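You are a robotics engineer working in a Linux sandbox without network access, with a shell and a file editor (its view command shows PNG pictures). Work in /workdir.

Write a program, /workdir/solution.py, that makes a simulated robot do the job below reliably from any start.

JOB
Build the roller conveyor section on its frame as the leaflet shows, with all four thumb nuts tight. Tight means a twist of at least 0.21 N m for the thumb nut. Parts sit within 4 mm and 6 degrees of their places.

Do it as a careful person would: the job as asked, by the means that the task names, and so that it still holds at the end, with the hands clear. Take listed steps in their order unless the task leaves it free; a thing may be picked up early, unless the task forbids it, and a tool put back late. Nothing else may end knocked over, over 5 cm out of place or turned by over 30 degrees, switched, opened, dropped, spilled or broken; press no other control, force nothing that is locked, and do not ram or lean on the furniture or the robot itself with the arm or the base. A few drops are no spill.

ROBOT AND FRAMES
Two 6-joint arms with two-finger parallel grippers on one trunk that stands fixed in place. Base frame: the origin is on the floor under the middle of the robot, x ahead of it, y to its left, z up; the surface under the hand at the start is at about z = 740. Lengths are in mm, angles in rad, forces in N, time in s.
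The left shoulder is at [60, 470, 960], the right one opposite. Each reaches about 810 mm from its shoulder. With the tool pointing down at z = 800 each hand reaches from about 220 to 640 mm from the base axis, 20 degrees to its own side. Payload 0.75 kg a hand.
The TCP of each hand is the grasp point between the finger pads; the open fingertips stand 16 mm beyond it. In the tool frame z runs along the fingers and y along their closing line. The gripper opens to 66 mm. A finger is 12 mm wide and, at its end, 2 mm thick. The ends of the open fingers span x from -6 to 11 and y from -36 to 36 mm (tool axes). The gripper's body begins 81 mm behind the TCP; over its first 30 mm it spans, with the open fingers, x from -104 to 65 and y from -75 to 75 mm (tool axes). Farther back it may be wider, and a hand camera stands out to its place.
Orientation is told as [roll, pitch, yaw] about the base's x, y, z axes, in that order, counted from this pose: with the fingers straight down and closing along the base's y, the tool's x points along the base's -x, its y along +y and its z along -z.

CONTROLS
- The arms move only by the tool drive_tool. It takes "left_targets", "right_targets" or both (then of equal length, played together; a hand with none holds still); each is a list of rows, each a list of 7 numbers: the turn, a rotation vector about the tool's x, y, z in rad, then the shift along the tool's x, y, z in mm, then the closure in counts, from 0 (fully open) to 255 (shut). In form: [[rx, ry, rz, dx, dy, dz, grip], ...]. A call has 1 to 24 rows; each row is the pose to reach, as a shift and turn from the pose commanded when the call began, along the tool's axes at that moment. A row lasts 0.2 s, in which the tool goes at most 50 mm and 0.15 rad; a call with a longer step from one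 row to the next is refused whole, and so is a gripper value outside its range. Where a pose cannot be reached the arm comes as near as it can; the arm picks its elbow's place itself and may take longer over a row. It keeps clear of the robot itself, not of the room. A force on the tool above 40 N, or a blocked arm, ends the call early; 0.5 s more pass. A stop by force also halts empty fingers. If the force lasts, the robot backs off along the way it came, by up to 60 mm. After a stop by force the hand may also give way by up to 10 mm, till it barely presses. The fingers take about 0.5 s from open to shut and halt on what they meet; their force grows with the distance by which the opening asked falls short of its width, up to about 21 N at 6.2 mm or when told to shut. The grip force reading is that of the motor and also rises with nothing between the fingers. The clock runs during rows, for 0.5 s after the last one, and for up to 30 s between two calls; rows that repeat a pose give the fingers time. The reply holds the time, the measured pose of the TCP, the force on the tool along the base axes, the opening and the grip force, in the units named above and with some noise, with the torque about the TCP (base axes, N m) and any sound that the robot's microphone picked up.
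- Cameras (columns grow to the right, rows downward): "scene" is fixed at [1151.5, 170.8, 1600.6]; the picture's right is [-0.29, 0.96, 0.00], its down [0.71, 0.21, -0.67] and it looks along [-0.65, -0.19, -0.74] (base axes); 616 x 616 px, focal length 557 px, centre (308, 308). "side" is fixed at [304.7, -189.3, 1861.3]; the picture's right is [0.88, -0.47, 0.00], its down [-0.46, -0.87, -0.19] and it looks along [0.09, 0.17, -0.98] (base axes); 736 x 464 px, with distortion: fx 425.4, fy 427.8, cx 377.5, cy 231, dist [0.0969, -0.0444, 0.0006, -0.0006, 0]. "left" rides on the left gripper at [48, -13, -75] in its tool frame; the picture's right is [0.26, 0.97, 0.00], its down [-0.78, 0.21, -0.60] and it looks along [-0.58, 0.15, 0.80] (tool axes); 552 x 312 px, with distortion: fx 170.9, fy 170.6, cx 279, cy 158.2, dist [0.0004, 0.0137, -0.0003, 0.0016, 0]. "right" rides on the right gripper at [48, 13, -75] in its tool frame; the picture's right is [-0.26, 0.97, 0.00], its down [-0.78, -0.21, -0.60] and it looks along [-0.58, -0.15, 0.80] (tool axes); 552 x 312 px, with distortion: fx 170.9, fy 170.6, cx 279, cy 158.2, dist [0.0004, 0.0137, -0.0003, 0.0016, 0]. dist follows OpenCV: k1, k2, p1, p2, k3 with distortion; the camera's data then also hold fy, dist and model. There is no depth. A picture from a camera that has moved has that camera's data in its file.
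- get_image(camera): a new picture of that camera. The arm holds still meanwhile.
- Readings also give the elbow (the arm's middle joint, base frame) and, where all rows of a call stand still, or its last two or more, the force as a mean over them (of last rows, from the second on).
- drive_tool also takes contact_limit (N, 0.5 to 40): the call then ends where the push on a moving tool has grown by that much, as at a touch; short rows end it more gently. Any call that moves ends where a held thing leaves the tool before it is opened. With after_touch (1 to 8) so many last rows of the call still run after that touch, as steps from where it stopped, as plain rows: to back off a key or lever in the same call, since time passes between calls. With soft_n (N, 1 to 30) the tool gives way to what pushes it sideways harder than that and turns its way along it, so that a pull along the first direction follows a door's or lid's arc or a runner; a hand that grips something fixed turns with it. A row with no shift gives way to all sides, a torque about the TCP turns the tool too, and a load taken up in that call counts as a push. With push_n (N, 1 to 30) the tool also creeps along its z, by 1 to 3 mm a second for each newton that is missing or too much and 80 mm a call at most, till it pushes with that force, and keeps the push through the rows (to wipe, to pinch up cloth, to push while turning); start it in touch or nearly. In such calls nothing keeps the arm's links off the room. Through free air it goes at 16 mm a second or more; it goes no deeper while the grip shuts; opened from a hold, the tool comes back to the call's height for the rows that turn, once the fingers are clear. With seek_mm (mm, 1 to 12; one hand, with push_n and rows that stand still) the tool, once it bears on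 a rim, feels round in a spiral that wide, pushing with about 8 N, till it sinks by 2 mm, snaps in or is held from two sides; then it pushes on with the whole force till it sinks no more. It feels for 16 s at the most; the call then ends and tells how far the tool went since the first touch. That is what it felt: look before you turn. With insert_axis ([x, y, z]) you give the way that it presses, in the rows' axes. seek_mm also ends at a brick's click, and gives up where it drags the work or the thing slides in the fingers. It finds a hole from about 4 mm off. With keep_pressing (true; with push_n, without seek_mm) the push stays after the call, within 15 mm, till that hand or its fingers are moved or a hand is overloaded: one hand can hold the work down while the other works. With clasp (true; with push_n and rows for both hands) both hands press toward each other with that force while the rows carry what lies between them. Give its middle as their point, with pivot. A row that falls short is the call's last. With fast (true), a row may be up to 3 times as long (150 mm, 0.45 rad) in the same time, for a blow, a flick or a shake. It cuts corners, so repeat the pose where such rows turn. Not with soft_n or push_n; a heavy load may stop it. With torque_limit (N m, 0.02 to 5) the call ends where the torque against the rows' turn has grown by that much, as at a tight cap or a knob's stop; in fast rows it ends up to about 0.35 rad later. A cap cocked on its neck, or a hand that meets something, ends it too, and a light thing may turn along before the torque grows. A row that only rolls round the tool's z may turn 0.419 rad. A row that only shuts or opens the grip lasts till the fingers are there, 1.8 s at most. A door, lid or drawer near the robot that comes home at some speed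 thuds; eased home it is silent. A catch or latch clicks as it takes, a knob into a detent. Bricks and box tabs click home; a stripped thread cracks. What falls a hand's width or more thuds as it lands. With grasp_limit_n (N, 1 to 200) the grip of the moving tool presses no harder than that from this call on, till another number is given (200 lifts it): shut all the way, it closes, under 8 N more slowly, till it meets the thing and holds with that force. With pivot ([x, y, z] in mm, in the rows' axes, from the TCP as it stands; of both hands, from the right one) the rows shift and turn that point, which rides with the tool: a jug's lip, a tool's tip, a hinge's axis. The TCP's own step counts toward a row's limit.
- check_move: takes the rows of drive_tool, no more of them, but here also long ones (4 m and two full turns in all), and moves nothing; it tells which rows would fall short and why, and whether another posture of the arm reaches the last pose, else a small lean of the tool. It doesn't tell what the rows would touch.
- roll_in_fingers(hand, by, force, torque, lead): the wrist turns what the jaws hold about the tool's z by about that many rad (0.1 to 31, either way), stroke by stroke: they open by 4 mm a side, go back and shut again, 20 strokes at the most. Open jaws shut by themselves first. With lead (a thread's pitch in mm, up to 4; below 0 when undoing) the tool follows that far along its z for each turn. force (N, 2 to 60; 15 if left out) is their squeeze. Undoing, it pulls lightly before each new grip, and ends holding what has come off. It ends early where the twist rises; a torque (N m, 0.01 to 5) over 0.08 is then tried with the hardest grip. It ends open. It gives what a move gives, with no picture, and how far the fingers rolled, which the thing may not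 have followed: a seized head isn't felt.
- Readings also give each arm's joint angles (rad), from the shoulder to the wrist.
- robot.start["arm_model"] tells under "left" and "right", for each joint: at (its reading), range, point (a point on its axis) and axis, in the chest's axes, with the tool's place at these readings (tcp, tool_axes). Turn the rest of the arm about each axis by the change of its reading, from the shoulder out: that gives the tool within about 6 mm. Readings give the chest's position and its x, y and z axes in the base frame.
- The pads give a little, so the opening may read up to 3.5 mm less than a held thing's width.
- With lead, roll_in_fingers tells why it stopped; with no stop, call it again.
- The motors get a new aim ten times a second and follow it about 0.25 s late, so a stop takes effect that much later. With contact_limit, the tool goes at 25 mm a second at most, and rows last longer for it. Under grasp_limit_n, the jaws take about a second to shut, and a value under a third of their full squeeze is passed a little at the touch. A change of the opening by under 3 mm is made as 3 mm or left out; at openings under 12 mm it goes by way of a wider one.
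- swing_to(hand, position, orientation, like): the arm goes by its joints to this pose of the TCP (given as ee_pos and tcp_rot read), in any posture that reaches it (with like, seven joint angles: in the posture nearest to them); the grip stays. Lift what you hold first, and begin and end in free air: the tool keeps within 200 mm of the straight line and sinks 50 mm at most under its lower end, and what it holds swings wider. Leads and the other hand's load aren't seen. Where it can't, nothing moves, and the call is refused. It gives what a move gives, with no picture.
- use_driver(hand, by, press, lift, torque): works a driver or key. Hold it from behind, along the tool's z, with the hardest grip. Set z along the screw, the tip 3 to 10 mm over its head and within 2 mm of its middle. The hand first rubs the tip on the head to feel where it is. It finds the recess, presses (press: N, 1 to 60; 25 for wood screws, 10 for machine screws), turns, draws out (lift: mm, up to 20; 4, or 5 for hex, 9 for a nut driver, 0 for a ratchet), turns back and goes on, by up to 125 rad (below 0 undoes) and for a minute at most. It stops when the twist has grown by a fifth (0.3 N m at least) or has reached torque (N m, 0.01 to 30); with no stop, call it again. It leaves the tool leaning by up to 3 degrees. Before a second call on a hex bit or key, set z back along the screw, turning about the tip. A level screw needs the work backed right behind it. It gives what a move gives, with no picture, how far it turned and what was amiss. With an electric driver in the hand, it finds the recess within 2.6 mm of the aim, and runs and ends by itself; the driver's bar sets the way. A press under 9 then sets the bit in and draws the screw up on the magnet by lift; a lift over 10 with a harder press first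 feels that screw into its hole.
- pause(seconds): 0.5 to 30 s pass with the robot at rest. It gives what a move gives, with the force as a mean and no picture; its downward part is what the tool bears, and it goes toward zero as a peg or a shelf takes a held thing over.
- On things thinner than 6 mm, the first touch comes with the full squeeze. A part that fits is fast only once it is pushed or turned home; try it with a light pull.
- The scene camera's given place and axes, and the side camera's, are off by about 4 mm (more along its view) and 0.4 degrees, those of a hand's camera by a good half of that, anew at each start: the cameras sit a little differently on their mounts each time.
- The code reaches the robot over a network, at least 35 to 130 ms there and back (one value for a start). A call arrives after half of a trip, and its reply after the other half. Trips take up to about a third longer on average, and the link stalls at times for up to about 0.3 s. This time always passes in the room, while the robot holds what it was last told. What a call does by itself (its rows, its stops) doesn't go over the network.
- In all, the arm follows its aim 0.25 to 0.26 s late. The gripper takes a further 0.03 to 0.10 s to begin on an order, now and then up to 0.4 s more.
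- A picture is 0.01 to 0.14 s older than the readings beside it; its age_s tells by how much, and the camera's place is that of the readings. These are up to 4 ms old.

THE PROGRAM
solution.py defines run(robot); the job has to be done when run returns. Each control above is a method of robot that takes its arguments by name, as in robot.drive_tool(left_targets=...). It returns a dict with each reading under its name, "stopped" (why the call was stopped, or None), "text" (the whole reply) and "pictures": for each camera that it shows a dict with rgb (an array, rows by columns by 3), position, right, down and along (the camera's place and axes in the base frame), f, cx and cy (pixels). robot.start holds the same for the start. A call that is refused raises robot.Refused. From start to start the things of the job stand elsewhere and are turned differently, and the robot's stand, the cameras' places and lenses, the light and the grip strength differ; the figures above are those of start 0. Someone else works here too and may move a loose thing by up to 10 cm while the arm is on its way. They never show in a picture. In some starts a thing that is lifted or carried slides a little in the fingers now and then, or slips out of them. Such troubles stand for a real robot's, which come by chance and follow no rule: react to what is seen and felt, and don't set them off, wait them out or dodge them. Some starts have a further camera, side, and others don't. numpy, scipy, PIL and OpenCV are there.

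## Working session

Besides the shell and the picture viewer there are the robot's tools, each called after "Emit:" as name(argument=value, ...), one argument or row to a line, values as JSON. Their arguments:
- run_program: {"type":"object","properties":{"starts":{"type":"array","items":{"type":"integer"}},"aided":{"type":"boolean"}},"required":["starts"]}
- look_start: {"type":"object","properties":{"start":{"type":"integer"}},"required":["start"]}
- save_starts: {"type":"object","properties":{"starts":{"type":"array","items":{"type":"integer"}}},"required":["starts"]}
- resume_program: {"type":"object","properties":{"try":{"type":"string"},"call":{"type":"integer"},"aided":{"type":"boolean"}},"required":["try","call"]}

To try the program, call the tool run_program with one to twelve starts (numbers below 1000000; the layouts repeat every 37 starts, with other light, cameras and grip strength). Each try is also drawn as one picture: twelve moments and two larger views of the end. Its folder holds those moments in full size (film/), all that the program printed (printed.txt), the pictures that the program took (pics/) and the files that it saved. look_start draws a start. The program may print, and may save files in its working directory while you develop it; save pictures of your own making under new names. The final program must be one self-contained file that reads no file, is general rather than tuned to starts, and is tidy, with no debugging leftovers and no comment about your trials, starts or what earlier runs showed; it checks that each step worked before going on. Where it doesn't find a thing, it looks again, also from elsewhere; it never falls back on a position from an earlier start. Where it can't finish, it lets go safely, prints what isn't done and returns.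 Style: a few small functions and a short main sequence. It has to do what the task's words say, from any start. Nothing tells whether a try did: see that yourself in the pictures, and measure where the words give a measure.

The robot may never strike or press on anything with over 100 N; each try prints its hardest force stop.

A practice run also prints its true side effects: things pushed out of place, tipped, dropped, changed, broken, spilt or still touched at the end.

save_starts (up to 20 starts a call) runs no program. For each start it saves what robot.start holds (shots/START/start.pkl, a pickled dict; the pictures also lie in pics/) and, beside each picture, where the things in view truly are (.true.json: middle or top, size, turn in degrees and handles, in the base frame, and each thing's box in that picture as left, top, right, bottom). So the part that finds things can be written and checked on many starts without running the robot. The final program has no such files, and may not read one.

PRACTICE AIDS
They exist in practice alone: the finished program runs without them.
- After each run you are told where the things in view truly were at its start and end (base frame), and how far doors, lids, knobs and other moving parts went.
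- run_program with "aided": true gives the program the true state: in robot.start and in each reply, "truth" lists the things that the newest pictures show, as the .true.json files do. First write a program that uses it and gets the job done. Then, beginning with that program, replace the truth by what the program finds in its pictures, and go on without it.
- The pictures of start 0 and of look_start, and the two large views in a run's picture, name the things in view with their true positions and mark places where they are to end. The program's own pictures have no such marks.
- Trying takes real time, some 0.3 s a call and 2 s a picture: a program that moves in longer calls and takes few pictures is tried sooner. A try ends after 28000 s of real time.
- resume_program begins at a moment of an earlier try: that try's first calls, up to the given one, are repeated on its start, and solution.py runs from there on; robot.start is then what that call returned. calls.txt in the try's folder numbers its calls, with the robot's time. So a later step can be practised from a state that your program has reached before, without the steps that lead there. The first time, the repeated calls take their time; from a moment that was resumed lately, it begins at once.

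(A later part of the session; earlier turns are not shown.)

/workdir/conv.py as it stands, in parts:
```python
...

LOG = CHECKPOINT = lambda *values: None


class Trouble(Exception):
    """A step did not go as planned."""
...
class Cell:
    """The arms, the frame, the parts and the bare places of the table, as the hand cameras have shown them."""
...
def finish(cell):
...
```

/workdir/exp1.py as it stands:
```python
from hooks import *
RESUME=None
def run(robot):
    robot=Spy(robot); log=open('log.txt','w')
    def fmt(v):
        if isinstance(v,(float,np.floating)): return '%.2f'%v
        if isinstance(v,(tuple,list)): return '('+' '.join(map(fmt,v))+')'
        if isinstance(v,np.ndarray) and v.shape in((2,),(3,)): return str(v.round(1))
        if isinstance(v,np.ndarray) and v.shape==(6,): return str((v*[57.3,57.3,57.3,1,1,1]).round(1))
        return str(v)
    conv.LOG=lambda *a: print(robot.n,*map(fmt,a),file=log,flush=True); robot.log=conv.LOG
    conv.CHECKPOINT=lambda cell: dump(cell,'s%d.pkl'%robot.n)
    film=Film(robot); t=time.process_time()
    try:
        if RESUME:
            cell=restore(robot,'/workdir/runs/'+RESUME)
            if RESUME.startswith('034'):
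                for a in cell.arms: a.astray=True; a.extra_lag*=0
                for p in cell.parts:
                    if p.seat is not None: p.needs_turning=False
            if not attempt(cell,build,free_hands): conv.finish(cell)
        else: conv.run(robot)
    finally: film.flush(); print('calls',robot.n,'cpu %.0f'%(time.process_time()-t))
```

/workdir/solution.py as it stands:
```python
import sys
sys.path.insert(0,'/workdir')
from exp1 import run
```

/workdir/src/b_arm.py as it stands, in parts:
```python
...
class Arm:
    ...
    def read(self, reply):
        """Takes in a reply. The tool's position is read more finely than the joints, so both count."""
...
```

```bash
cd /workdir; cat src/h_plan.py src/i_handle.py src/j_shift.py
```

```text
# ---------------------------------------------------------------- planning grasps

PAD = at(3.5, 0, 8)       # where the pads bear, in the tool's axes
LEANS = [0, 7, -7, 14, -14, 20, -20, 25, 30, 35, 40, 45, 50]
PLAYS = [16, 12, 9, 7]    # how much wider than a part the fingers may open


def grip_of(part, lean=0, offset=None):
    """A part's pose in the tool's axes. A positive lean lowers the camera's side of the hand."""
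    along, up = offset or part.offsets[0]
    return PAD @ DOWN @ turn(1, np.radians(lean)) @ at(-along, 0, -up - part.pinch)


def clearance(things, floor, arm, tool, opening):
    """How near the hand comes to things, or to a floor, which the fingertips may brush."""
    points = apply(tool, hand_points(opening, arm.side))
    near = [thing for thing in things if thing.distance(tool[None, :3, 3])[0] < 210]
    return min([points[:, 2].min() - floor + 5] + [thing.distance(points).min() for thing in near])


def strain(arm, tools, lift):
    """How awkward poses are for an arm that also has to rise above them; infinite if not safely in reach."""
    low = tools.copy()
    low[:, :2, 3] += (tools - arm.shoulder)[:, :2, 3] / 150
    joints, in_reach = arm.solve_all(np.vstack([at(z=-4) @ low, at(z=lift) @ low]))
    low, high = np.split(joints, 2)
    cost = 23 * (1 + tools[:, 2, 2]) + (low[:, 5] / 2.2) ** 4 + (0.75 / np.minimum(low, high)[:, 2]) ** 3 + (0.4 / low[:, 4]) ** 2
    return np.where(np.all(np.split(in_reach, 2), 0), cost, np.inf)


def best_spin(cell, arm, part, pose, grip):
    """The cost of holding a part at a pose, and the spin of the part that leaves the arm least strain and most room."""
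    things, tools = [thing for thing in cell.things if thing is not part], pose @ np.array(part.spins) @ inverse(grip)
    best, best_spin = np.inf, None
    for cost, index in sorted(zip(strain(arm, tools, part.entry + 14), itertools.count())):
        if cost < best:
            room = clearance(things, pose[2, 3] - part.size[2] / 2, arm, tools[index], part.size[1] + PLAYS[-1])
            cost += max(0, 8 - room) ** 2 / 5
            if room > 0 and cost < best:
                best, best_spin = cost, part.spins[index]
    return best, best_spin


def best_opening(cell, arm, part, tool):
    """The opening that leaves the fingers most room between a part and its neighbours."""
    things = [thing for thing in cell.things if thing is not part]
    return part.size[1] + max(PLAYS, key=lambda play: min(play / 2, 1 + clearance(things, 0, arm, tool, part.size[1] + play)))


def plan_carry(cell, part, start, goal, upright=False):
    """The best way to carry a part from one pose to another: cost, arm and grip."""
    best, leans = (np.inf, None, None), [0] if upright else [lean for lean in LEANS if lean <= part.steepest]
    for lean, offset, arm in itertools.product(leans, part.offsets, cell.arms):
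        cost, grip = (offset[0] / 12) ** 2 + offset[1], grip_of(part, lean, offset)
        for pose in (start, goal):
            if cost < best[0]:
                cost += best_spin(cell, arm, part, pose, grip)[0]
        if cost < best[0]:
            best = cost, arm, grip
    return best


# ---------------------------------------------------------------- picking and placing

HELD_SPREAD = (0.01, 0.1, 0.012, 4, 0.8, 3)
VIEWS_DIFFER = np.diag(np.repeat([0.003, 0.5], 3) ** 2)


def descend(arm, pose):
    """Goes down through what should be free air."""
    arm.move(pose, stride=8, learn=False)
    if arm.pose[2, 3] > pose[2, 3] + 12:
        raise Trouble(f'the {arm.name} hand met something on its way down')


def holds(arm, width):
    return width - 5 < arm.width < width + 3


def sight(cell, arm, part, tool):
    """Measures a part's place from just above the tool pose that will take it."""
    vantage = tool @ at(np.clip(part.size[0] / 2 - 25, 0, 85), 0, -60)
    cell.make_way(arm)
    arm.rise()
    arm.opening = OPEN
    arm.travel(arm.raised(vantage, part.place[2] + part.pinch + 85))
    view, before = cell.look(arm), part.pose
    part.quality = refit(view, part, cell.things, 4.5, (1e-3, 1e-3, 0.015, 2, 2, 0.5))
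    LOG('sight', part.name, '%.2f' % part.quality, step_between(before, part.pose))
    if part.quality < 0.4:
        part.pose = before
        raise Trouble(f'the {part.name} is not where it was')


def still_there(cell, arm, part):
    before = part.pose
    quality = refit(cell.picture(arm), part, cell.things, 0, (1e-3, 1e-3, 0.015, 2, 2, 0.5))
    LOG('still', part.name, '%.2f' % quality, step_between(before, part.pose))
    part.pose = before
    return quality > 0.2


def take(cell, arm, part, grip):
    """Closes the fingers on a part."""
    spin = best_spin(cell, arm, part, part.pose, grip)[1]
    sight(cell, arm, part, part.pose @ spin @ inverse(grip))
    tool = part.pose @ spin @ inverse(grip)
    arm.opening = best_opening(cell, arm, part, tool)
    arm.move(arm.raised(tool @ at(z=-50), tool[2, 3] + 50))
    arm.move(tool @ at(z=-30), stride=8)
    arm.settle(tool @ at(z=-30), 1.0)
    if not still_there(cell, arm, part):
        raise Trouble(f'the {part.name} has been moved')
    descend(arm, tool)
    arm.settle(tool, 1.0)
    arm.set_fingers(0)
    if not holds(arm, part.size[1]):
        raise Trouble(f'the fingers missed the {part.name}')
    arm.held, arm.grip = part, inverse(arm.pose) @ part.pose @ spin
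    arm.grip[:3, :3], arm.grip[1, 3] = grip[:3, :3], 0


def pick(cell, arm, part, grip):
    """Takes a part and lifts it clear."""
    take(cell, arm, part, grip)
    part.origin, part.seat = (part.pose, part.seat), None
    arm.move(at(z=part.entry + 12) @ arm.pose, stride=8, learn=False)


def fit_slipped(view, arm):
    """Fits a held part that may have slid or tipped between the pads."""
    part = arm.held
    seen, edges_at, pads = inverse(view.pose) @ part.pose, part.edges_in(view, view.hands), inverse(arm.grip) @ PAD
    fit = view.fit(seen, edges_at, HELD_SPREAD, (3, 2.5, 2, 1.5, 1.5))
    if not len(edges_at(seen)):
        return fit
    slips = [pads @ at(x, 0, z) @ turn(1, tip) @ inverse(pads) for x, z, tip in grid(steps(15, 1.5), steps(12, 1.5), steps(0.3, 0.03))]
    slid = view.best_match(seen @ np.array(slips), edges_at(seen), 0.8, part.marks(inverse(seen)[:3, 3]))
    other = view.fit(slid, edges_at, HELD_SPREAD, (2.5, 2, 1.5, 1.5))
    LOG('slip?', fit[2:], other[2:], step_between(seen, fit.pose), step_between(fit.pose, other.pose))
    return other if other.count > 1.15 * fit.count + 2 else fit


def see_held(cell, arm):
    """Measures how the part sits in the hand. All but a nut also need the other hand's view from the side."""
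    part, other, views = arm.held, cell.other(arm), []
    cell.carry_along()
    if not isinstance(part, Nut):
        cell.calibration.loosen(1)
        views.append(cell.look_from(other, part.place + [-40, 190 * other.side, 120], part.place - [0, 0, 15], -0.8 * other.side, 6))
    views.append(cell.look(arm))
    if not holds(arm, part.size[1]):
        raise Trouble(f'the {part.name} has slipped from the fingers')
    fit = fit_slipped(views[0], arm)
    pose, spread = views[0].pose @ fit.pose, np.linalg.inv(2 * np.linalg.inv(fit.information) + VIEWS_DIFFER)
    if isinstance(part, Nut) and np.linalg.norm(step_between(part.pose, pose)[:3]) < 0.12:
        pose[:3, :3], spread = part.pose[:3, :3], (1e-3, 1e-3, 1e-3, 3, 1, 1.5)
    own = views[-1].fit(inverse(views[-1].pose) @ pose, part.edges_in(views[-1], []), spread, (3, 2.5, 2, 1.5))
    LOG('held', own[2:], step_between(part.pose, views[-1].pose @ own.pose), np.sqrt(np.diag(np.linalg.inv(own.information))))
    arm.grip = inverse(arm.pose) @ views[-1].pose @ own.pose


def let_go(arm, opening):
    """Takes the pressure off, opens the fingers and draws them straight back."""
    arm.held = None
    arm.relax()
    arm.set_fingers(opening)
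    back = arm.pose @ at(z=-40)
    arm.move(arm.raised(back, back[2, 3]), stride=10, learn=False)


def put_down(cell, arm, goal):
    """Lays the held part on the table or on its stand."""
    part = arm.held
    spin = best_spin(cell, arm, part, goal, arm.grip)[1]
    if spin is None:
        raise Trouble(f'the {part.name} cannot be put down there')
    arm.travel(at(z=35) @ goal @ spin @ inverse(arm.grip))
    if part.stand:
        see_held(cell, arm)
    tool = goal @ spin @ inverse(arm.grip)
    arm.settle(at(z=25) @ tool, 1.2)
    arm.move(at(z=-4) @ tool, stride=6, learn=False)
    if not holds(arm, part.size[1]):
        raise Trouble(f'the {part.name} has slipped from the fingers')
    pose = arm.pose @ arm.grip
    part.pose = flat(*pose[:2, 3], yaw_of(pose), goal[2, 3])
    let_go(arm, best_opening(cell, arm, part, arm.pose))


def move_part(cell, part, goals, dearest=np.inf):
    """Carries a loose part to the first of some poses that one arm can take it to at a bearable cost. Tells whether it did."""
    for goal in goals:
        cost, arm, grip = plan_carry(cell, part, part.pose, goal)
        if cost < dearest:
            LOG('move', part.name, part.place, goal[:3, 3], arm.name, cost)
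            pick(cell, arm, part, grip)
            put_down(cell, arm, goal)
            return True
    return False


# ---------------------------------------------------------------- sliding the frame

EASE = 4.0                # the near rail is raised this much to slide lightly


def rail_grip(arm):
    """The tool's pose, in the frame's axes, on its own end of the near rail."""
    return at(-88.5, 169 * arm.side - 3, 45) @ turn(2, -arm.side * np.pi / 2) @ turn(1, -0.38) @ DOWN @ inverse(PAD)


def way_is_clear(cell, goal):
    """Whether the frame can slide straight to a pose without touching anything."""
    sweep = [Fixture(cell.frame.pose + share * (goal - cell.frame.pose), (2 * RAIL_OUTSIDE, 2 * RAIL_END, 2 * RAIL_TOP))
             for share in np.linspace(0.2, 1, 9)]
    margins = [(stand, 5) for stand in cell.stands] + [(part, 18 if isinstance(part, Roller) else 8) for part in cell.loose()]
    return all(frame.distance(thing.rim()).min() > margin for thing, margin in margins for frame in sweep)


def felt_frame(cell, grips):
    """The frame's pose as the two hands on it tell."""
    (left, right), (on_left, on_right) = [arm.pose[:2, 3] for arm in cell.arms], [grip[:2, 3] for grip in grips]
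    yaw = wrapped(np.arctan2(*(left - right)[::-1]) - np.arctan2(*(on_left - on_right)[::-1]))
    return flat(*(left + right) / 2, yaw) @ at(*-(on_left + on_right) / 2)


def move_both(cell, grips, goal):
    """Takes both hands straight from the frame's place to a pose of it, at the height of that pose all the way."""
    left, right = cell.arms
    start = at(z=goal[2, 3] - TABLE) @ cell.frame.pose
    way = step_between(start, goal)
    count = min(21, 2 + int(np.linalg.norm(way[3:]) / 6))
    poses = [start @ from_step(way * k / count) for k in (*range(count + 1), count)]
    aims = {arm: arm.aims([arm.reach(pose @ grip) for pose in poses]) for arm, grip in zip(cell.arms, grips)}
    reply = cell.robot.drive_tool(**left.rows(aims[left]), **right.rows(aims[right]))
    for arm in cell.arms:
        arm.arrive(reply, aims[arm][-1])
    cell.set_frame(felt_frame(cell, grips))
    if reply['stopped']:
        raise Trouble(f"the arms were stopped: {reply['stopped']}")


def take_frame(cell):
    """Grips the near rail at both ends. Returns each tool's pose in the frame's axes."""
    cell.sight_frame(cell.busier_arm, 2)
    for arm in cell.arms:
        arm.rise()
        arm.opening, tool = OPEN, cell.frame.pose @ rail_grip(arm)
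        arm.travel(arm.raised(tool, tool[2, 3] + 70))
        cell.look(arm, 6)
    for arm in cell.arms:
        tool = cell.frame.pose @ rail_grip(arm)
        arm.move(tool @ at(z=-25))
        arm.settle(tool @ at(z=-25), 1.0)
        descend(arm, tool)
        arm.settle(tool, 1.0)
        arm.set_fingers(0)
        if not 27 < arm.width < 45:
            raise Trouble('the fingers missed the rail')
    return [inverse(cell.frame.pose) @ arm.pose for arm in cell.arms]


def slide_frame(cell, goal, within):
    """Slides the frame over the table with both hands, to within some mm of a pose."""
    grips, aim = take_frame(cell), at(z=EASE) @ goal
    for _ in range(4):
        move_both(cell, grips, aim)
        miss = step_between(cell.frame.pose, goal)
        LOG('slide', goal[:2, 3], miss, [arm.width for arm in cell.arms])
        if np.linalg.norm(miss * [0, 0, 200, 1, 1, 0]) < within:
            break
        aim = aim @ from_step(0.6 * miss)
    move_both(cell, grips, cell.frame.pose)
    for arm in cell.arms:
        let_go(arm, OPEN)
    cell.sight_frame(cell.arms[0], 12)
```

```bash
cd /workdir; cat src/k_fit.py src/l_job.py src/m_main.py
```

```text
# ---------------------------------------------------------------- fitting parts to the frame

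TIGHT = 0.21              # N m
PITCH, THREAD = 1.25, 7.5
STROKE = 2.75             # how far the wrist rolls to either side


def over_seat(cell, arm, seat, height):
    return at(z=height) @ cell.frame.pose @ seat @ inverse(arm.grip)


def off_seat(cell, arm, seat):
    """The held part's offset from a seat."""
    return (arm.pose @ arm.grip - cell.frame.pose @ seat)[:3, 3]


def line_up(cell, arm, seat):
    """Brings the held part to just above where it will meet the frame."""
    height = arm.held.entry + 8
    arm.move(over_seat(cell, arm, seat, height + 14), stride=8)
    see_held(cell, arm)
    arm.move(over_seat(cell, arm, seat, height), stride=8)
    arm.settle(over_seat(cell, arm, seat, height), 0.7)
    LOG('line', off_seat(cell, arm, seat), arm.joints[2])


def lower_into(cell, arm, seat):
    """Lowers the held part by stages and feels round where it catches. Tells whether it went home."""
    entry = arm.held.entry
    for height in np.linspace(entry - 8, -5, int(entry / 10) + 1):
        arm.move(over_seat(cell, arm, seat, height), stride=3, learn=False)
        LOG('lower', height, off_seat(cell, arm, seat))
        if off_seat(cell, arm, seat)[2] > max(height + 6, 2.5):
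            arm.seek()
            LOG('seek', off_seat(cell, arm, seat))
            break
    x, y, z = off_seat(cell, arm, seat)
    return np.hypot(x, y) < 5 and z < 3 and holds(arm, arm.held.size[1])


def centre_on_nut(cell, arm, seat, height):
    """Brings the open fingers round the nut; if they have risen off it, from above."""
    seat = seat @ turn(2, yaw_of(inverse(cell.frame.pose @ seat) @ arm.pose @ arm.grip))
    if off_seat(cell, arm, seat)[2] > height + 9:
        arm.settle(over_seat(cell, arm, seat, height + 22), 0.9)
    arm.settle(over_seat(cell, arm, seat, height), 0.9)


def touch_stud(cell, arm, seat, aim):
    """Lifts the held nut and sets it down again, aside from its stud's axis by (x, y). Returns its offset from the seat."""
    x, y, _ = off_seat(cell, arm, seat)
    way = [at(x, y, 15), at(*aim, 16)] + [at(*aim, z) for z in (16, 13, 10, 7, 4, 1)]
    arm.follow([arm.reach(shift @ over_seat(cell, arm, seat, 0)) for shift in way], learn=False)
    LOG('touch', aim, off_seat(cell, arm, seat))
    return off_seat(cell, arm, seat)


def set_on_stud(cell, arm, seat):
    """Feels the stud's top with the held nut, then tries the likeliest places till it sinks lower. Tells whether it did."""
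    beside = np.array([[0, 5.5], [0, -5.5]])
    touches = np.array([touch_stud(cell, arm, seat, aim) for aim in beside])
    top, drift = touches[:, 2].min(), touches[:, :2].mean(0)
    spots = grid(steps(5, 0.5), steps(5, 0.5))
    chance = np.exp(-(spots ** 2).sum(1) / 6)
    for _ in range(16):
        spot = spots[chance.argmax()]
        touch = touch_stud(cell, arm, seat, spot - drift)
        if touch[2] < top - 1.3:
            return holds(arm, arm.held.size[1])
        chance *= 1 - 0.9 * np.exp(-((spots - touch[:2]) ** 2).sum(1) / 1.5)
        drift += 0.3 * (touch[:2] - spot)
    return False


def run_down(cell, arm, seat):
    """Spins the held nut, stroke by stroke, till it bears on the bar. Returns the twist that reads when it runs free."""
    nut, idle = arm.held, [0.0]
    for _ in range(10):
        start = arm.wrist
        stopped = arm.roll(STROKE - start, torque_limit=0.15)
        height = max(nut.seat[2, 3] - seat[2, 3] - PITCH * (arm.wrist - start) / (2 * np.pi), 0)
        nut.seat = at(z=height) @ seat
        LOG('stroke', height, arm.twist, arm.width, off_seat(cell, arm, seat), bool(stopped))
        if not holds(arm, nut.size[1]):
            raise Trouble('the thumb nut has slipped from the fingers')
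        if stopped and height < 2.5:
            nut.seat = seat
            return np.median(idle)
        idle.append(arm.twist)
        take_anew(cell, arm, seat, -STROKE, height)
    raise Trouble('a thumb nut does not run down its stud')


def take_anew(cell, arm, seat, wrist, height):
    """Opens the fingers a little, rolls the hand back and takes the nut on its stud again."""
    arm.relax()
    arm.set_fingers(arm.held.size[1] + 8)
    arm.roll(wrist - arm.wrist)
    arm.grip = grip_of(arm.held)
    centre_on_nut(cell, arm, seat, height)
    arm.set_fingers(0)


def tighten(cell, arm, seat):
    """Runs the held nut down, then turns it on by small steps till the twist is well over what is asked."""
    idle, twists = run_down(cell, arm, seat), [0.0]
    take_anew(cell, arm, seat, -1, 0)
    while len(twists) < 30 and np.mean(twists[-3:]) < 1.6 * TIGHT:
        arm.roll(0.04)
        twists.append(arm.twist - idle)
    LOG('tighten', np.array(twists), idle)
    if np.mean(twists[-3:]) < 1.15 * TIGHT:
        raise Trouble('a thumb nut does not get tight')
    arm.held.needs_turning = False


def put_in_frame(cell, arm, seat):
    """Puts the held part into its seat; where it catches, lifts it and lines it up anew."""
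    part = arm.held
    for _ in range(4):
        spin = best_spin(cell, arm, part, cell.frame.pose @ seat, arm.grip)[1]
        if spin is None:
            raise Trouble(f'the {part.name} sits too far askew in the fingers')
        arm.travel(arm.raised(over_seat(cell, arm, seat @ spin, 0), TABLE + seat[2, 3] + part.pinch + part.entry + 45))
        line_up(cell, arm, seat @ spin)
        if (set_on_stud if part.needs_turning else lower_into)(cell, arm, seat @ spin):
            part.seat = at(z=THREAD * part.needs_turning) @ seat
            return
        arm.move(at(z=part.entry + 15 - off_seat(cell, arm, seat)[2]) @ arm.pose, stride=5, learn=False)
        cell.sight_frame(arm, 4)
    raise Trouble(f'the {part.name} does not go into its place')


def leave_in_frame(cell, arm):
    """Lets go of a part and looks whether it lies in its seat."""
    part = arm.held
    let_go(arm, best_opening(cell, arm, part, arm.pose))
    arm.opening = OPEN
    if not cell.check_seats([part]):
        raise Trouble(f'the {part.name} does not lie in its place')


# ---------------------------------------------------------------- the job

EASY, AWKWARD = 4, 12     # costs of a carry


def slot(number):
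    return at(0, SLOTS[number - 1], 40)


# What goes where, in the leaflet's order; a roller for a far slot may change hands in a nearer one.
STEPS = ([(SteelRoller, 'slot 5', slot(5), slot(3))] + [(SteelRoller, f'slot {k}', slot(k), None) for k in (3, 2, 1)]
         + [(BrakeRoller, 'slot 6', slot(6), slot(4)), (BrakeRoller, 'slot 4', slot(4), None)]
         + [(EndStop, 'its channel', at(0, CHANNEL, 51), None)]
         + [(Bar, name, at(x, 0, 56) @ turn(2, np.pi / 2), None) for name, x in (('the near rail', -STUD_X), ('the far rail', STUD_X))]
         + [(Nut, f'the stud at {x:+.0f}, {y:+.0f}', at(x, y, 72.5), None)
            for x, y in grid([-STUD_X, STUD_X], [-STUD_Y, STUD_Y])[[0, 2, 1, 3]]])


def occupant(cell, seat):
    return next((part for part in cell.parts if part.seat is not None and np.allclose(part.seat[:2], seat[:2])), None)


def nut_is_ready(cell, nut, arm):
    """Whether a nut lies clear of where the frame will go, and handy for an arm."""
    return arm.side * nut.place[1] > 300 and best_spin(cell, arm, nut, nut.pose, grip_of(nut))[0] < 3


def nut_places(cell, nut, arm):
    """Bare places for a nut: the best ones beside an arm, and the best ones between the arms."""
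    inland = cv2.erode(cell.bare.reshape(-1, 141).astype(np.uint8), np.ones((7, 7)), borderValue=0).ravel() > 0
    spots = cell.CHART[inland] + [0, 0, nut.rest]
    room = np.min([thing.distance(spots) for thing in cell.things if thing is not nut], 0)
    stretches = [np.hypot(*(spots - other.shoulder[:3, 3]).T[:2]) for other in cell.arms]
    beside = abs(stretches[cell.arms.index(arm)] - 380) / 5 + abs(spots[:, 1]) / 20 + 1000 * (arm.side * spots[:, 1] < 330)
    between = np.max(stretches, 0) / 5
    return [[at(*spot) for spot in spots[np.argsort(cost - np.minimum(room, 70))[:3]]] for cost in (beside, between)]


def ready_nuts(cell, due):
    """Lays each nut beside the arm that will fit it. Till they are due, those behind the frame may stay."""
    hands = [cell.arms[int(seat[1, 3] < 0)] for kind, _, seat, _ in STEPS if kind is Nut and not occupant(cell, seat)]
    nuts = sorted(cell.loose(Nut), key=lambda nut: nut.place[1])
    for nut, arm in sorted(zip(nuts, sorted(hands, key=lambda arm: arm.side)), key=lambda pair: -pair[0].place[1] * pair[1].side):
        if (due or nut.place[0] < cell.home[0, 3] + RAIL_OUTSIDE + 20) and not nut_is_ready(cell, nut, arm):
            beside, between = nut_places(cell, nut, arm)
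            if not move_part(cell, nut, beside, 8):
                if arm.side * nut.place[1] < 0:
                    move_part(cell, nut, between)
                move_part(cell, nut, beside)


def plan_fit(cell, part, seat, station):
    """The best way to carry a part to a seat if the frame stood at a station: cost, arm and grip."""
    pose = cell.frame.pose
    cell.set_frame(station)
    plan = plan_carry(cell, part, part.pose, station @ seat, isinstance(part, Nut))
    cell.set_frame(pose)
    return plan


def best_station(cell, part, seat):
    """The cost of fitting a part, and where the frame should stand for it; None if it may stay."""
    best = plan_fit(cell, part, seat, cell.frame.pose)[0], None
    if best[0] > EASY:
        x = max(cell.table_edge + 75, 385)
        clear = [y for y in steps(120, 6) if way_is_clear(cell, flat(x, y, 0))]
        for y in {min(clear, key=lambda y: abs(y - wish)) for wish in (0, -45, 45, -90, 90) if clear}:
            cost = plan_fit(cell, part, seat, flat(x, y, 0))[0] + 1.5 + abs(y) / 90
            if cost < best[0]:
                best = cost, flat(x, y, 0)
    return best


def make_room(cell, part):
    """Moves the roller that crowds another to an empty cradle."""
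    crowding = [other for other in cell.loose(Roller) if other is not part and other.distance(part.place[None])[0] < 45]
    empty = [pose for pose in cell.cradles if all(other.distance(pose[None, :3, 3])[0] > 15 for other in cell.loose())]
    empty = [pose for pose in empty if part.distance(pose[None, :3, 3])[0] > 60]
    if crowding and empty:
        move_part(cell, min(crowding, key=lambda other: other.place[0]), sorted(empty, key=lambda pose: pose[0, 3]))


def fit_part(cell, kind, seat, halfway):
    """Brings a part of a kind to a seat, sliding the frame nearer first if that helps."""
    part = occupant(cell, seat) or halfway is not None and occupant(cell, halfway)
    if not part:
        part = min(cell.loose(kind), key=lambda part: part.distance((cell.frame.pose @ seat)[None, :3, 3])[0]
                   + 1000 * (kind is Nut and part.place[1] * seat[1, 3] < 0))
    cost, station = best_station(cell, part, seat)
    if cost > AWKWARD and part.seat is None and halfway is not None:
        return fit_part(cell, kind, halfway, None)
    if cost > AWKWARD and isinstance(part, Roller) and part.seat is None:
        make_room(cell, part)
        cost, station = best_station(cell, part, seat)
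    if station is not None:
        slide_frame(cell, station, 2)
    cost, arm, grip = plan_fit(cell, part, seat, cell.frame.pose)
    if not arm:
        raise Trouble(f'no arm can bring the {part.name} to its place')
    LOG('FIT', part.name, seat[:2, 3], arm.name, '%.1f' % cost, np.degrees(np.arcsin(grip[2, 0])), grip[:3, 3])
    if part is occupant(cell, seat):
        take(cell, arm, part, grip)
    else:
        pick(cell, arm, part, grip)
        put_in_frame(cell, arm, seat)
    if part.needs_turning:
        tighten(cell, arm, seat)
    leave_in_frame(cell, arm)


def left_to_do(cell):
    return [step for step in STEPS if not occupant(cell, step[2]) or occupant(cell, step[2]).needs_turning]


def build(cell):
    while left_to_do(cell):
        kind, _, seat, halfway = left_to_do(cell)[0]
        ready_nuts(cell, kind is Nut)
        fit_part(cell, kind, seat, halfway)
        CHECKPOINT(cell)
    put_frame_back(cell)
    if not cell.check_seats(cell.parts):
        raise Trouble('a part has left its place')


def put_frame_back(cell):
    if cell.home is not None and np.linalg.norm(cell.frame.place - cell.home[:3, 3]) > 20:
        slide_frame(cell, cell.home, 12)


def give_back(cell, arm):
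    """Takes the held part back to where it came from."""
    pose, seat = arm.held.origin
    if seat is None:
        put_down(cell, arm, pose)
    else:
        put_in_frame(cell, arm, seat)
        leave_in_frame(cell, arm)


def free_hands(cell):
    """Puts back or lets go of whatever the hands hold, and moves them out of the way."""
    for arm in cell.arms:
        if arm.held and arm.held.seat is None and holds(arm, arm.held.size[1]):
            give_back(cell, arm)
        elif arm.held or arm.opening == 0:
            let_go(arm, min(arm.width + 12, OPEN))
    for arm in cell.arms:
        arm.park()


def attempt(cell, *actions):
    """Does one thing after another. Tells whether all went well."""
    try:
        for action in actions:
            action(cell)
    except (Trouble, cell.robot.Refused) as trouble:
        print('Setback:', trouble)
        LOG('TROUBLE', trouble)
        return False
    return True


def run(robot):
    finish(Cell(robot))


def finish(cell):
    setbacks = collections.Counter()
    while not attempt(cell, free_hands, Cell.explore, build, free_hands):
        setbacks[len(left_to_do(cell))] += 1
        if max(setbacks.values()) == 4:
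            attempt(cell, free_hands, put_frame_back, free_hands)
            print('Not done:', '; '.join(f'{kind.name} to {place}' for kind, place, _, _ in left_to_do(cell)))
            return
```

```bash
cd /workdir; cat > release.py <<'EOF'
"""dev: builds the self-contained solution.py from src"""
import re,glob,sys
s=''.join(open(f).read() for f in sorted(glob.glob('/workdir/src/[a-y]_*.py')))
s=s.replace("LOG = CHECKPOINT = lambda *values: None\n\n\n","")
s=re.sub(r"\n +else:\n +LOG\([^\n]*\)(?=\n\n)","",s)
s=re.sub(r"\n +(LOG|CHECKPOINT)\([^\n]*\)(?=\n)","",s)
s=s.replace("def run(robot):\n    finish(Cell(robot))\n\n\ndef finish(cell):\n","def run(robot):\n    cell = Cell(robot)\n")
s=re.sub(r"\n+(# -{20,} [^\n]*)\n+",r"\n\n\n\1\n\n",s)
s=re.sub(r"\n{4,}","\n\n\n",s)
assert 'LOG' not in s and 'CHECKPOINT' not in s
compile(s,'solution.py','exec')
open(sys.argv[1] if len(sys.argv)>1 else '/workdir/solution.py','w').write(s)
EOF
cp solution.py shim.py; python3 release.py; wc solution.py; tail -20 solution.py; python3 -m pyflakes solution.py 2>&1 | head
```

```text
 1742 10397 80533 solution.py
def attempt(cell, *actions):
    """Does one thing after another. Tells whether all went well."""
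    try:
        for action in actions:
            action(cell)
    except (Trouble, cell.robot.Refused) as trouble:
        print('Setback:', trouble)
        return False
    return True


def run(robot):
    cell = Cell(robot)
    setbacks = collections.Counter()
    while not attempt(cell, free_hands, Cell.explore, build, free_hands):
        setbacks[len(left_to_do(cell))] += 1
        if max(setbacks.values()) == 4:
            attempt(cell, free_hands, put_frame_back, free_hands)
            print('Not done:', '; '.join(f'{kind.name} to {place}' for kind, place, _, _ in left_to_do(cell)))
            return
python3.13: No module named pyflakes
```

```bash
cd /workdir/runs/040_start46; awk '$1>=760' log.txt | cut -c1-150 | head -220
```

```text
761 seated thumb nut 0.86 [ 0.   0.1  0.   0.4  0.1 -0.3] [384.5 -46.1]
761 FIT thumb nut [ 89. 110.] left 3.3 0.00 [ 0.   0.  11.5]
764 sight thumb nut 0.76 [-0.   0.   0.  -0.4 -0.1 -0.1]
767 still thumb nut 0.64 [ 0.   0.   0.  -0.1 -0.2 -0. ]
776 slip? (0.48 29) (0.65 41) [-0.  -0.9 -0.   0.6  0.2 -0.1] [-0.   1.  -0.   3.   0.7 -4.4]
776 held (0.64 41) [-0.  -0.   0.   3.8  0.9 -4.7] [0.1 0.1 0.1 0.4 0.1 0.6]
781 line [ 0.1  0.5 18.1] 0.75
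782 touch [0.  5.5] [0.4 5.1 3.9]
783 touch [ 0.  -5.5] [ 0.7 -6.2  4.2]
784 touch [-0.5  0.6] [0.2 0.1 4.3]
785 touch [-1.6 -0.5] [-1.4 -1.4  4.2]
786 touch [-1.5  1.6] [-0.8  2.   4.3]
787 touch [-0.  -1.2] [-0.1 -1.9  4.1]
788 touch [ 1.1 -0. ] [3.1 0.5 4.3]
789 touch [-2.4  0.7] [-2.2 -0.2  4.2]
790 touch [ 0.8 -0.1] [ 1.8 -0.1  4. ]
791 touch [0.3 1.8] [0.1 2.6 4.4]
792 touch [-1.5  0.5] [-1.2 -0.1  4.4]
793 touch [1.1 1.6] [2.1 2.1 4.1]
794 touch [ 0.9 -1.6] [ 1.5 -1.9  4.3]
795 touch [0.4 1.1] [0.5 2.4 4.4]
796 touch [-2.5  1.2] [-2.2  0.6  4.4]
797 touch [0.6 0.9] [1.9 1.4 4.1]
798 touch [-0.2 -1.2] [-1.  -2.4  4.2]
799 touch [ 0.3 -0.8] [ 2.1 -0.2  4. ]
808 slip? (0.55 35) (0.58 37) [ 0.   0.2  0.  -0.1  0.  -0.1] [ 0.  -2.3  0.   0.8  0.1 -0.9]
808 held (0.55 35) [ 0.   0.   0.  -0.   0.  -0.2] [0.1 0.1 0.1 0.4 0.1 0.6]
811 line [ 0.4 -0.1 18.6] 0.77
812 touch [0.  5.5] [1.2 6.2 3.8]
813 touch [ 0.  -5.5] [-0.6 -6.9  4.1]
814 touch [-0.3  0.4] [0.6 1.2 4.1]
815 touch [-1.  -0.5] [-1.2 -1.3  4.1]
816 touch [ 0.2 -0.3] [ 1.1 -0.   4. ]
817 touch [-1.4  0.6] [-1.  0.  4.]
818 touch [ 0.1 -1.3] [ 0.7 -1.1  3.8]
819 touch [-1.5  1.6] [-0.6  1.5  4. ]
820 touch [-3.1  0.6] [-3.5  0.8  4.2]
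821 touch [2.2 0.5] [ 2.9 -0.2  4.1]
822 touch [-0.5 -2.3] [-0.4 -2.8  4.1]
823 touch [1.7 1.8] [2.5 1.6 3.9]
824 touch [-2.5  1.3] [-1.9  0.4  3.9]
825 touch [ 1.  -1.5] [ 2.7 -1.3  6.2]
826 touch [-0.4  2.8] [0.7 1.9 5.7]
827 touch [ 0.1 -2. ] [ 0.9 -2.9  6.1]
828 touch [-2.4  3.1] [-1.2  2.8  5.9]
829 touch [-3.5 -1. ] [-2.4 -1.3  5.9]
837 slip? (0.64 41) (0.64 41) [ 0.   1.2  0.   0.   0.  -2.2] [-0.  -2.9  0.   1.1  0.2 -1.1]
837 held (0.64 41) [ 0.   0.   0.   0.4  0.1 -2.5] [0.1 0.1 0.1 0.4 0.1 0.7]
839 line [ 0.4 -0.4 18.3] 0.75
840 touch [0.  5.5] [1.3 4.6 3.6]
841 touch [ 0.  -5.5] [ 0.5 -6.   3.5]
842 touch [-0.9  0.7] [0.5 0.5 3.6]
843 touch [-2.   0.1] [-1.7 -0.1  3.6]
844 touch [-0.8 -0.5] [ 0.3 -0.6  3.6]
845 touch [-1.4  1.9] [0.2 1.6 3.7]
846 touch [-1.6 -1.7] [-0.9 -2.9  3.4]
847 touch [1.  0.1] [ 1.9 -0.   3.8]
848 touch [-2.4  1.9] [-3.5  2.2  3.5]
849 touch [ 0.7 -1.8] [ 1.2 -2.4  3.7]
850 touch [-1.9  1.8] [-0.7  1.5  3.6]
851 touch [-1.6 -1.2] [-0.7 -0.9  3.6]
852 touch [1.3 1.7] [2.1 2.2 3.5]
853 touch [-2.8  1. ] [-2.7 -0.1  3.7]
854 touch [ 2.  -0.7] [3.2 0.1 3.6]
855 touch [ 1.3 -1.5] [ 0.9 -2.8  3.6]
856 touch [-2.4  1.9] [-0.4  2.1  3.4]
857 touch [-2.9 -1.8] [-1.7 -3.2  5.6]
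865 slip? (0.62 39) (0.63 40) [ 0.   2.2  0.  -0.2 -0.  -2. ] [ 0.  -2.6  0.   0.8  0.1 -0.7]
865 held (0.63 40) [ 0.   0.   0.   0.3  0.  -2.4] [0.1 0.1 0.1 0.4 0.1 0.7]
866 line [ 0.6 -0.1 19. ] 0.77
867 touch [0.  5.5] [0.6 5.1 3.5]
868 touch [ 0.  -5.5] [ 0.8 -6.4  3.1]
869 touch [-0.7  0.6] [0.2 0.4 3.4]
870 touch [-1.2 -0.5] [-1.  -0.5  3.2]
871 touch [ 0.4 -0.7] [ 1.  -0.5  3.5]
872 touch [-1.6  1.7] [-1.   1.7  3.3]
873 touch [-0.6 -1.9] [-0.  -2.   3.3]
874 touch [0.9 1.6] [1.6 0.9 3.4]
875 touch [-2.6  0.8] [-2.1  0.9  3.6]
876 touch [-0.1  2.2] [1.2 1.8 3.3]
877 touch [-2.8 -1.3] [-2.2 -2.2  3.2]
878 touch [ 1.3 -1. ] [ 2.7 -1.2  3.1]
879 touch [-3.4 -0.1] [-3.  -0.7  3.2]
880 touch [ 0.7 -1.6] [ 1.7 -0.7  3.3]
881 touch [-0.8  2.5] [-0.4  2.5  3.2]
882 touch [ 0.8 -2.5] [ 1.1 -3.2  3. ]
883 touch [-1.6 -1.2] [-1.6 -1.8  3.2]
884 touch [2.6 1.3] [3.  1.1 3.3]
888 TROUBLE the thumb nut does not go into its place
903 seated guide bar 0.97 [-0.4 -0.1 -0.2  0.3 -0.1  0.4] [384.7 -46.2]
903 seated thumb nut 0.83 [ 0.   0.1  0.   0.5  0.1 -0.3] [384.7 -46.2]
903 seated thumb nut 0.60 [ 0.4 -0.2  0.  -0.  -0.8  0.1] [384.7 -46.2]
903 seated thumb nut 0.00 [-0. -0.  0.  0. -0. -0.] [384.7 -46.2]
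903 seated steel roller 0.79 [-0.   0.9 -0.3  0.5 -0.8 -0.4] [384.7 -46.2]
903 seated steel roller 0.91 [ 0.   0.3 -0.9  0.6 -0.5  0.3] [384.7 -46.2]
903 seated brake roller 0.35 [ 0.   0.   0.1 -0.   0.4 -0.3] [384.7 -46.2]
903 seated brake roller 0.73 [ 0.   0.3 -0.2 -0.6 -0.9 -0.6] [384.7 -46.2]
903 seated end stop 0.80 [-0.1  0.  -0.   0.3  0.4 -0.3] [384.7 -46.2]
903 seated guide bar 1.00 [-0.   0.2 -0.1  0.3 -0.3  0.3] [384.7 -46.2]
903 seated steel roller 0.00 [-0. -0.  0.  0. -0. -0.] [384.7 -46.2]
903 seated steel roller 0.73 [-0.   0.6 -0.5  1.1 -0.6  0.6] [384.7 -46.2]
905 seated thumb nut 0.53 [ 0.2  0.  -0.  -0.5 -0.7  0.9] [384.6 -46.3]
905 seated brake roller 0.95 [-0.   0.1 -0.2 -1.7 -0.4 -0.5] [384.6 -46.3]
905 seated steel roller 1.00 [ 0.   0.3 -0.4  0.7 -0.8 -0.2] [384.6 -46.3]
926 FIT thumb nut [ 89. 110.] left 3.3 0.00 [ 0.   0.  11.5]
930 sight thumb nut 0.82 [-0.   0.   0.   0.1 -1.3 -0. ]
933 still thumb nut 0.56 [ 0.  -0.  -0.  -0.2  0.   0. ]
942 slip? (0.48 30) (0.60 38) [ 0.  -0.5  0.   0.3  0.1 -0.7] [-0.1  3.  -0.   0.9  0.  -1.3]
942 held (0.62 39) [-0.   0.   0.   1.9  0.3 -2.3] [0.1 0.1 0.1 0.4 0.2 0.7]
944 line [ 0.6 -0.4 18.4] 0.74
945 touch [0.  5.5] [1.4 6.6 3.5]
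946 touch [ 0.  -5.5] [ 0.3 -7.8  6.8]
947 touch [-0.9  0.6] [-0.6 -0.4  3.1]
948 touch [0.3 1.2] [1.3 1.  3.5]
949 touch [ 0.2 -0.4] [ 0.9 -1.1  3.2]
950 touch [-1.2  2.1] [0.4 2.  3.4]
951 touch [-2.5  1.5] [-1.2  1.4  3.7]
952 touch [-3.1 -0.1] [-1.8 -1.   3.4]
953 touch [0.8 0. ] [2.4 0.  3.1]
954 touch [-1.8 -1.6] [-0.6 -2.2  3. ]
955 touch [-1.2  0.9] [1.2 1.2 3.5]
956 touch [-4.1  0.7] [-3.3 -0.4  3.3]
957 touch [ 0.7 -1.5] [ 2.8 -1.5  3. ]
958 touch [-3.6  0.8] [-3.5  0.8  3.6]
959 touch [-0.1 -2.3] [ 1.3 -1.9  3. ]
960 touch [-1.7  0.6] [-0.8 -0.3  3.3]
961 touch [-2.1  2.8] [-0.4  2.9  3.5]
962 touch [-3.3  2.1] [-2.9  0.5  3.3]
971 slip? (0.17 10) (0.70 45) [-0.   2.3 -0.  -1.4  0.5  0.4] [ 0.1 10.7 -0.  11.4 -0.6  3.8]
971 held (0.75 48) [ 0.1 11.5 -0.  12.1  0.6  1.3] [0.6 1.  1.  1.2 0.2 1. ]
974 line [-0.1 -0.3 18.8] 1.10
975 touch [0.  5.5] [1.1 4.6 5.6]
976 touch [ 0.  -5.5] [ 0.9 -6.9  6.3]
977 touch [-1.   1.1] [0.9 1.3 6.1]
978 STOP drive_tool stopped in row 9 (left hand): the held thing left the tool; the commanded pose is now the 
978 TROUBLE the left arm was stopped: stopped in row 9 (left hand): the held thing left the tool; the commanded pose is now the measured one
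989 seated guide bar 0.00 [ 0. -0. -0. -0.  0. -0.] [384.9 -46.2]
989 seated thumb nut 0.86 [ 0.   0.1  0.   0.5  0.2 -0.2] [384.9 -46.2]
989 seated thumb nut 0.61 [ 0.5 -0.2  0.  -0.  -1.   0.2] [384.9 -46.2]
989 seated thumb nut 0.00 [ 0.  0. -0.  0. -0. -0.] [384.9 -46.2]
989 seated steel roller 0.00 [ 0.  0. -0.  0. -0. -0.] [384.9 -46.2]
989 seated steel roller 0.00 [ 0.  0. -0.  0.  0. -0.] [384.9 -46.2]
989 seated brake roller 0.43 [ 0.   0.   0.  -0.   0.3 -0.2] [384.9 -46.2]
989 seated brake roller 0.51 [-0.   0.   0.1 -0.  -0.4  0.2] [384.9 -46.2]
989 seated end stop 0.83 [-0.4  0.4 -0.6  0.  -0.2 -0.2] [384.9 -46.2]
989 seated guide bar 0.94 [ 0.   0.  -0.   0.3 -0.4  0.1] [384.9 -46.2]
989 seated steel roller 0.00 [ 0.  0. -0.  0. -0.  0.] [384.9 -46.2]
989 seated steel roller 0.81 [0.  0.5 0.  1.3 0.2 0.6] [384.9 -46.2]
991 seated guide bar 0.83 [-0.1  0.2 -0.5 -0.   0.4  0.5] [384.8 -46.6]
991 seated thumb nut 0.51 [ 0.1 -0.  -0.  -0.5 -0.5  0.5] [384.8 -46.6]
991 seated steel roller 1.00 [-0.   0.2 -0.7  0.4 -0.5 -0.4] [384.8 -46.6]
991 seated steel roller 0.00 [ 0. -0.  0.  0. -0. -0.] [384.8 -46.6]
991 seated steel roller 0.96 [ 0.   0.2 -0.5  0.4 -0.8 -0.2] [384.8 -46.6]
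993 seated steel roller 1.00 [ 0.   0.  -0.5  1.4  0.  -0. ] [384.3 -46.6]
1036 move thumb nut [ 502.3 -212.1  748.5] [560.  -10.  748.5] right 14.00
1039 sight thumb nut 0.00 [-0.  -0.   0.   1.5 -1.5 -0. ]
1039 TROUBLE the thumb nut is not where it was
1046 seated guide bar 0.00 [-0.2 -0.1  0.5  0.4 -0.7  0.6] [385.  -46.5]
1046 seated thumb nut 0.86 [-0.1  0.1  0.   0.4  0.4 -0.2] [385.  -46.5]
1046 seated thumb nut 0.62 [ 0.5 -0.1  0.   0.2 -1.   0. ] [385.  -46.5]
1046 seated thumb nut 0.00 [-0.  0. -0.  0.  0. -0.] [385.  -46.5]
1046 seated steel roller 0.00 [-0.  0. -0.  0. -0. -0.] [385.  -46.5]
1046 seated steel roller 0.00 [-0.  0. -0.  0.  0. -0.] [385.  -46.5]
1046 seated brake roller 0.41 [ 0.   0.   0.1  0.   0.3 -0.3] [385.  -46.5]
1046 seated brake roller 0.42 [ 0.   0.3 -0.   1.  -0.3  0.7] [385.  -46.5]
1046 seated end stop 0.85 [-0.4  0.3 -0.6  0.1 -0.1 -0.2] [385.  -46.5]
1046 seated guide bar 0.92 [-0.5  0.  -0.   0.4 -0.5  0. ] [385.  -46.5]
1046 seated steel roller 0.00 [-0.  0. -0.  0. -0. -0.] [385.  -46.5]
1046 seated steel roller 0.70 [-0.   0.4  0.   1.2  0.2  0.6] [385.  -46.5]
1048 seated guide bar 0.77 [-0.2  0.1 -0.5  0.3  0.4  0.6] [384.9 -46.5]
1048 seated thumb nut 0.61 [ 0.  -0.  -0.  -0.9 -0.5  0.2] [384.9 -46.5]
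1048 seated steel roller 1.00 [ 0.   0.2 -0.7  0.4 -0.6 -0.2] [384.9 -46.5]
1048 seated steel roller 0.00 [-0.  0.  0.  0. -0. -0.] [384.9 -46.5]
1048 seated steel roller 1.00 [ 0.   0.2 -0.8  0.4 -0.6 -0.3] [384.9 -46.5]
1050 seated steel roller 1.00 [-0.  -0.1 -0.2  1.1  0.  -0. ] [384.7 -46.5]
1071 TROUBLE no arm can bring the thumb nut to its place
1089 slide [498.5  -0.3] [0.  0.  0.5 9.  2.7 0. ] (32.90 33.10)
```

```bash
cd /workdir/runs/040_start46; ls pics | awk 'NR%40==0' | head; ls o07[67]*.jpg; cat calls.txt | sed -n '772,780p'; cat /workdir/sheet.py; cat /workdir/crop.py
```

```text
059_left.png
1063_left.png
1109_left.png
153_left.png
300_left.png
432_left.png
634_right.png
969_left.png
o0761.jpg
o0764.jpg
o0767.jpg
o0776.jpg
772 1241.4 s drive_tool
773 1243.3 s drive_tool
774 1244.7 s drive_tool
775 1245.8 s drive_tool
776 1245.9 s get_image
777 1247.2 s drive_tool
778 1248.2 s drive_tool
779 1249.1 s drive_tool
780 1250.0 s drive_tool
import sys,glob,cv2,numpy as np
d=sorted(glob.glob('/workdir/runs/%s*'%sys.argv[1]))[-1]; fs=sorted(glob.glob(d+'/o*.jpg')); a=[int(x) for x in sys.argv[2:]]
lo,n=a[0],(a[1] if len(a)>1 else 6)
fs=[f for f in fs if int(f[-8:-4])>=lo][:n] if len(a)<3 else [f for f in fs if int(f[-8:-4]) in a]
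ims=[cv2.imread(f) for f in fs]
if len(ims)%2: ims.append(ims[0]*0)
cv2.imwrite('/workdir/v/g.png',np.vstack([np.hstack(ims[i:i+2]) for i in range(0,len(ims),2)]))
import sys,cv2
# crop.py in out x0 y0 x1 y1 scale
a=sys.argv
im=cv2.imread(a[1]); x0,y0,x1,y1=map(int,a[3:7]); s=float(a[7])
cv2.imwrite(a[2],cv2.resize(im[y0:y1,x0:x1],None,fx=s,fy=s,interpolation=cv2.INTER_CUBIC))
```

Emit:
run_program(
  starts=[48],
)

```text
start 48: the program ran to its end; ended at 1519 s after 944 calls; force stops 0; side effects: none; picture: runs/041_start48/film.png
truly, at the start (base frame, mm): steel roller middle [343.0, 345.0, 761.0], turned 0.0 degrees; steel roller middle [451.0, 345.0, 761.0], turned 180.0 degrees; steel roller middle [499.0, 345.0, 761.0], turned 0.0 degrees; brake roller middle [395.0, 345.0, 761.0], turned 0.0 degrees; steel roller middle [603.0, 345.0, 761.0], turned 0.0 degrees; brake roller middle [551.0, 345.0, 761.0], turned 0.0 degrees; end stop middle [520.0, -315.0, 789.0], turned -90.0 degrees; guide bar middle [449.0, -169.0, 748.0], turned 1.0 degrees; guide bar middle [481.0, -252.0, 748.0], turned -10.0 degrees; thumb nut middle [302.0, 134.0, 748.0], turned 35.0 degrees; thumb nut middle [283.0, 205.0, 748.0], turned -16.0 degrees; thumb nut middle [353.0, -35.0, 748.0], turned -107.0 degrees; thumb nut middle [363.0, 120.0, 748.0], turned 3.0 degrees; conveyor frame middle [500.0, 50.0, 777.0], turned -90.0 degrees
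truly, at the end (base frame, mm): steel roller middle [494.0, 82.0, 780.0], turned 89.0 degrees; steel roller middle [495.0, 133.0, 780.0], turned -91.0 degrees; steel roller middle [490.0, -18.0, 780.0], turned 89.0 degrees; brake roller middle [490.0, -68.0, 780.0], turned 89.0 degrees; steel roller middle [497.0, 182.0, 780.0], turned 89.0 degrees; brake roller middle [493.0, 32.0, 780.0], turned 89.0 degrees; end stop middle [491.0, -104.0, 791.0], turned -91.0 degrees; guide bar middle [405.0, 50.0, 796.0], turned -91.0 degrees; guide bar middle [581.0, 46.0, 796.0], turned -91.0 degrees; thumb nut middle [584.0, 156.0, 812.0], turned -13.0 degrees; thumb nut middle [406.0, 159.0, 812.0], turned -84.0 degrees; thumb nut middle [402.0, -61.0, 812.0], turned -73.0 degrees; thumb nut middle [580.0, -64.0, 812.0], turned -48.0 degrees
```

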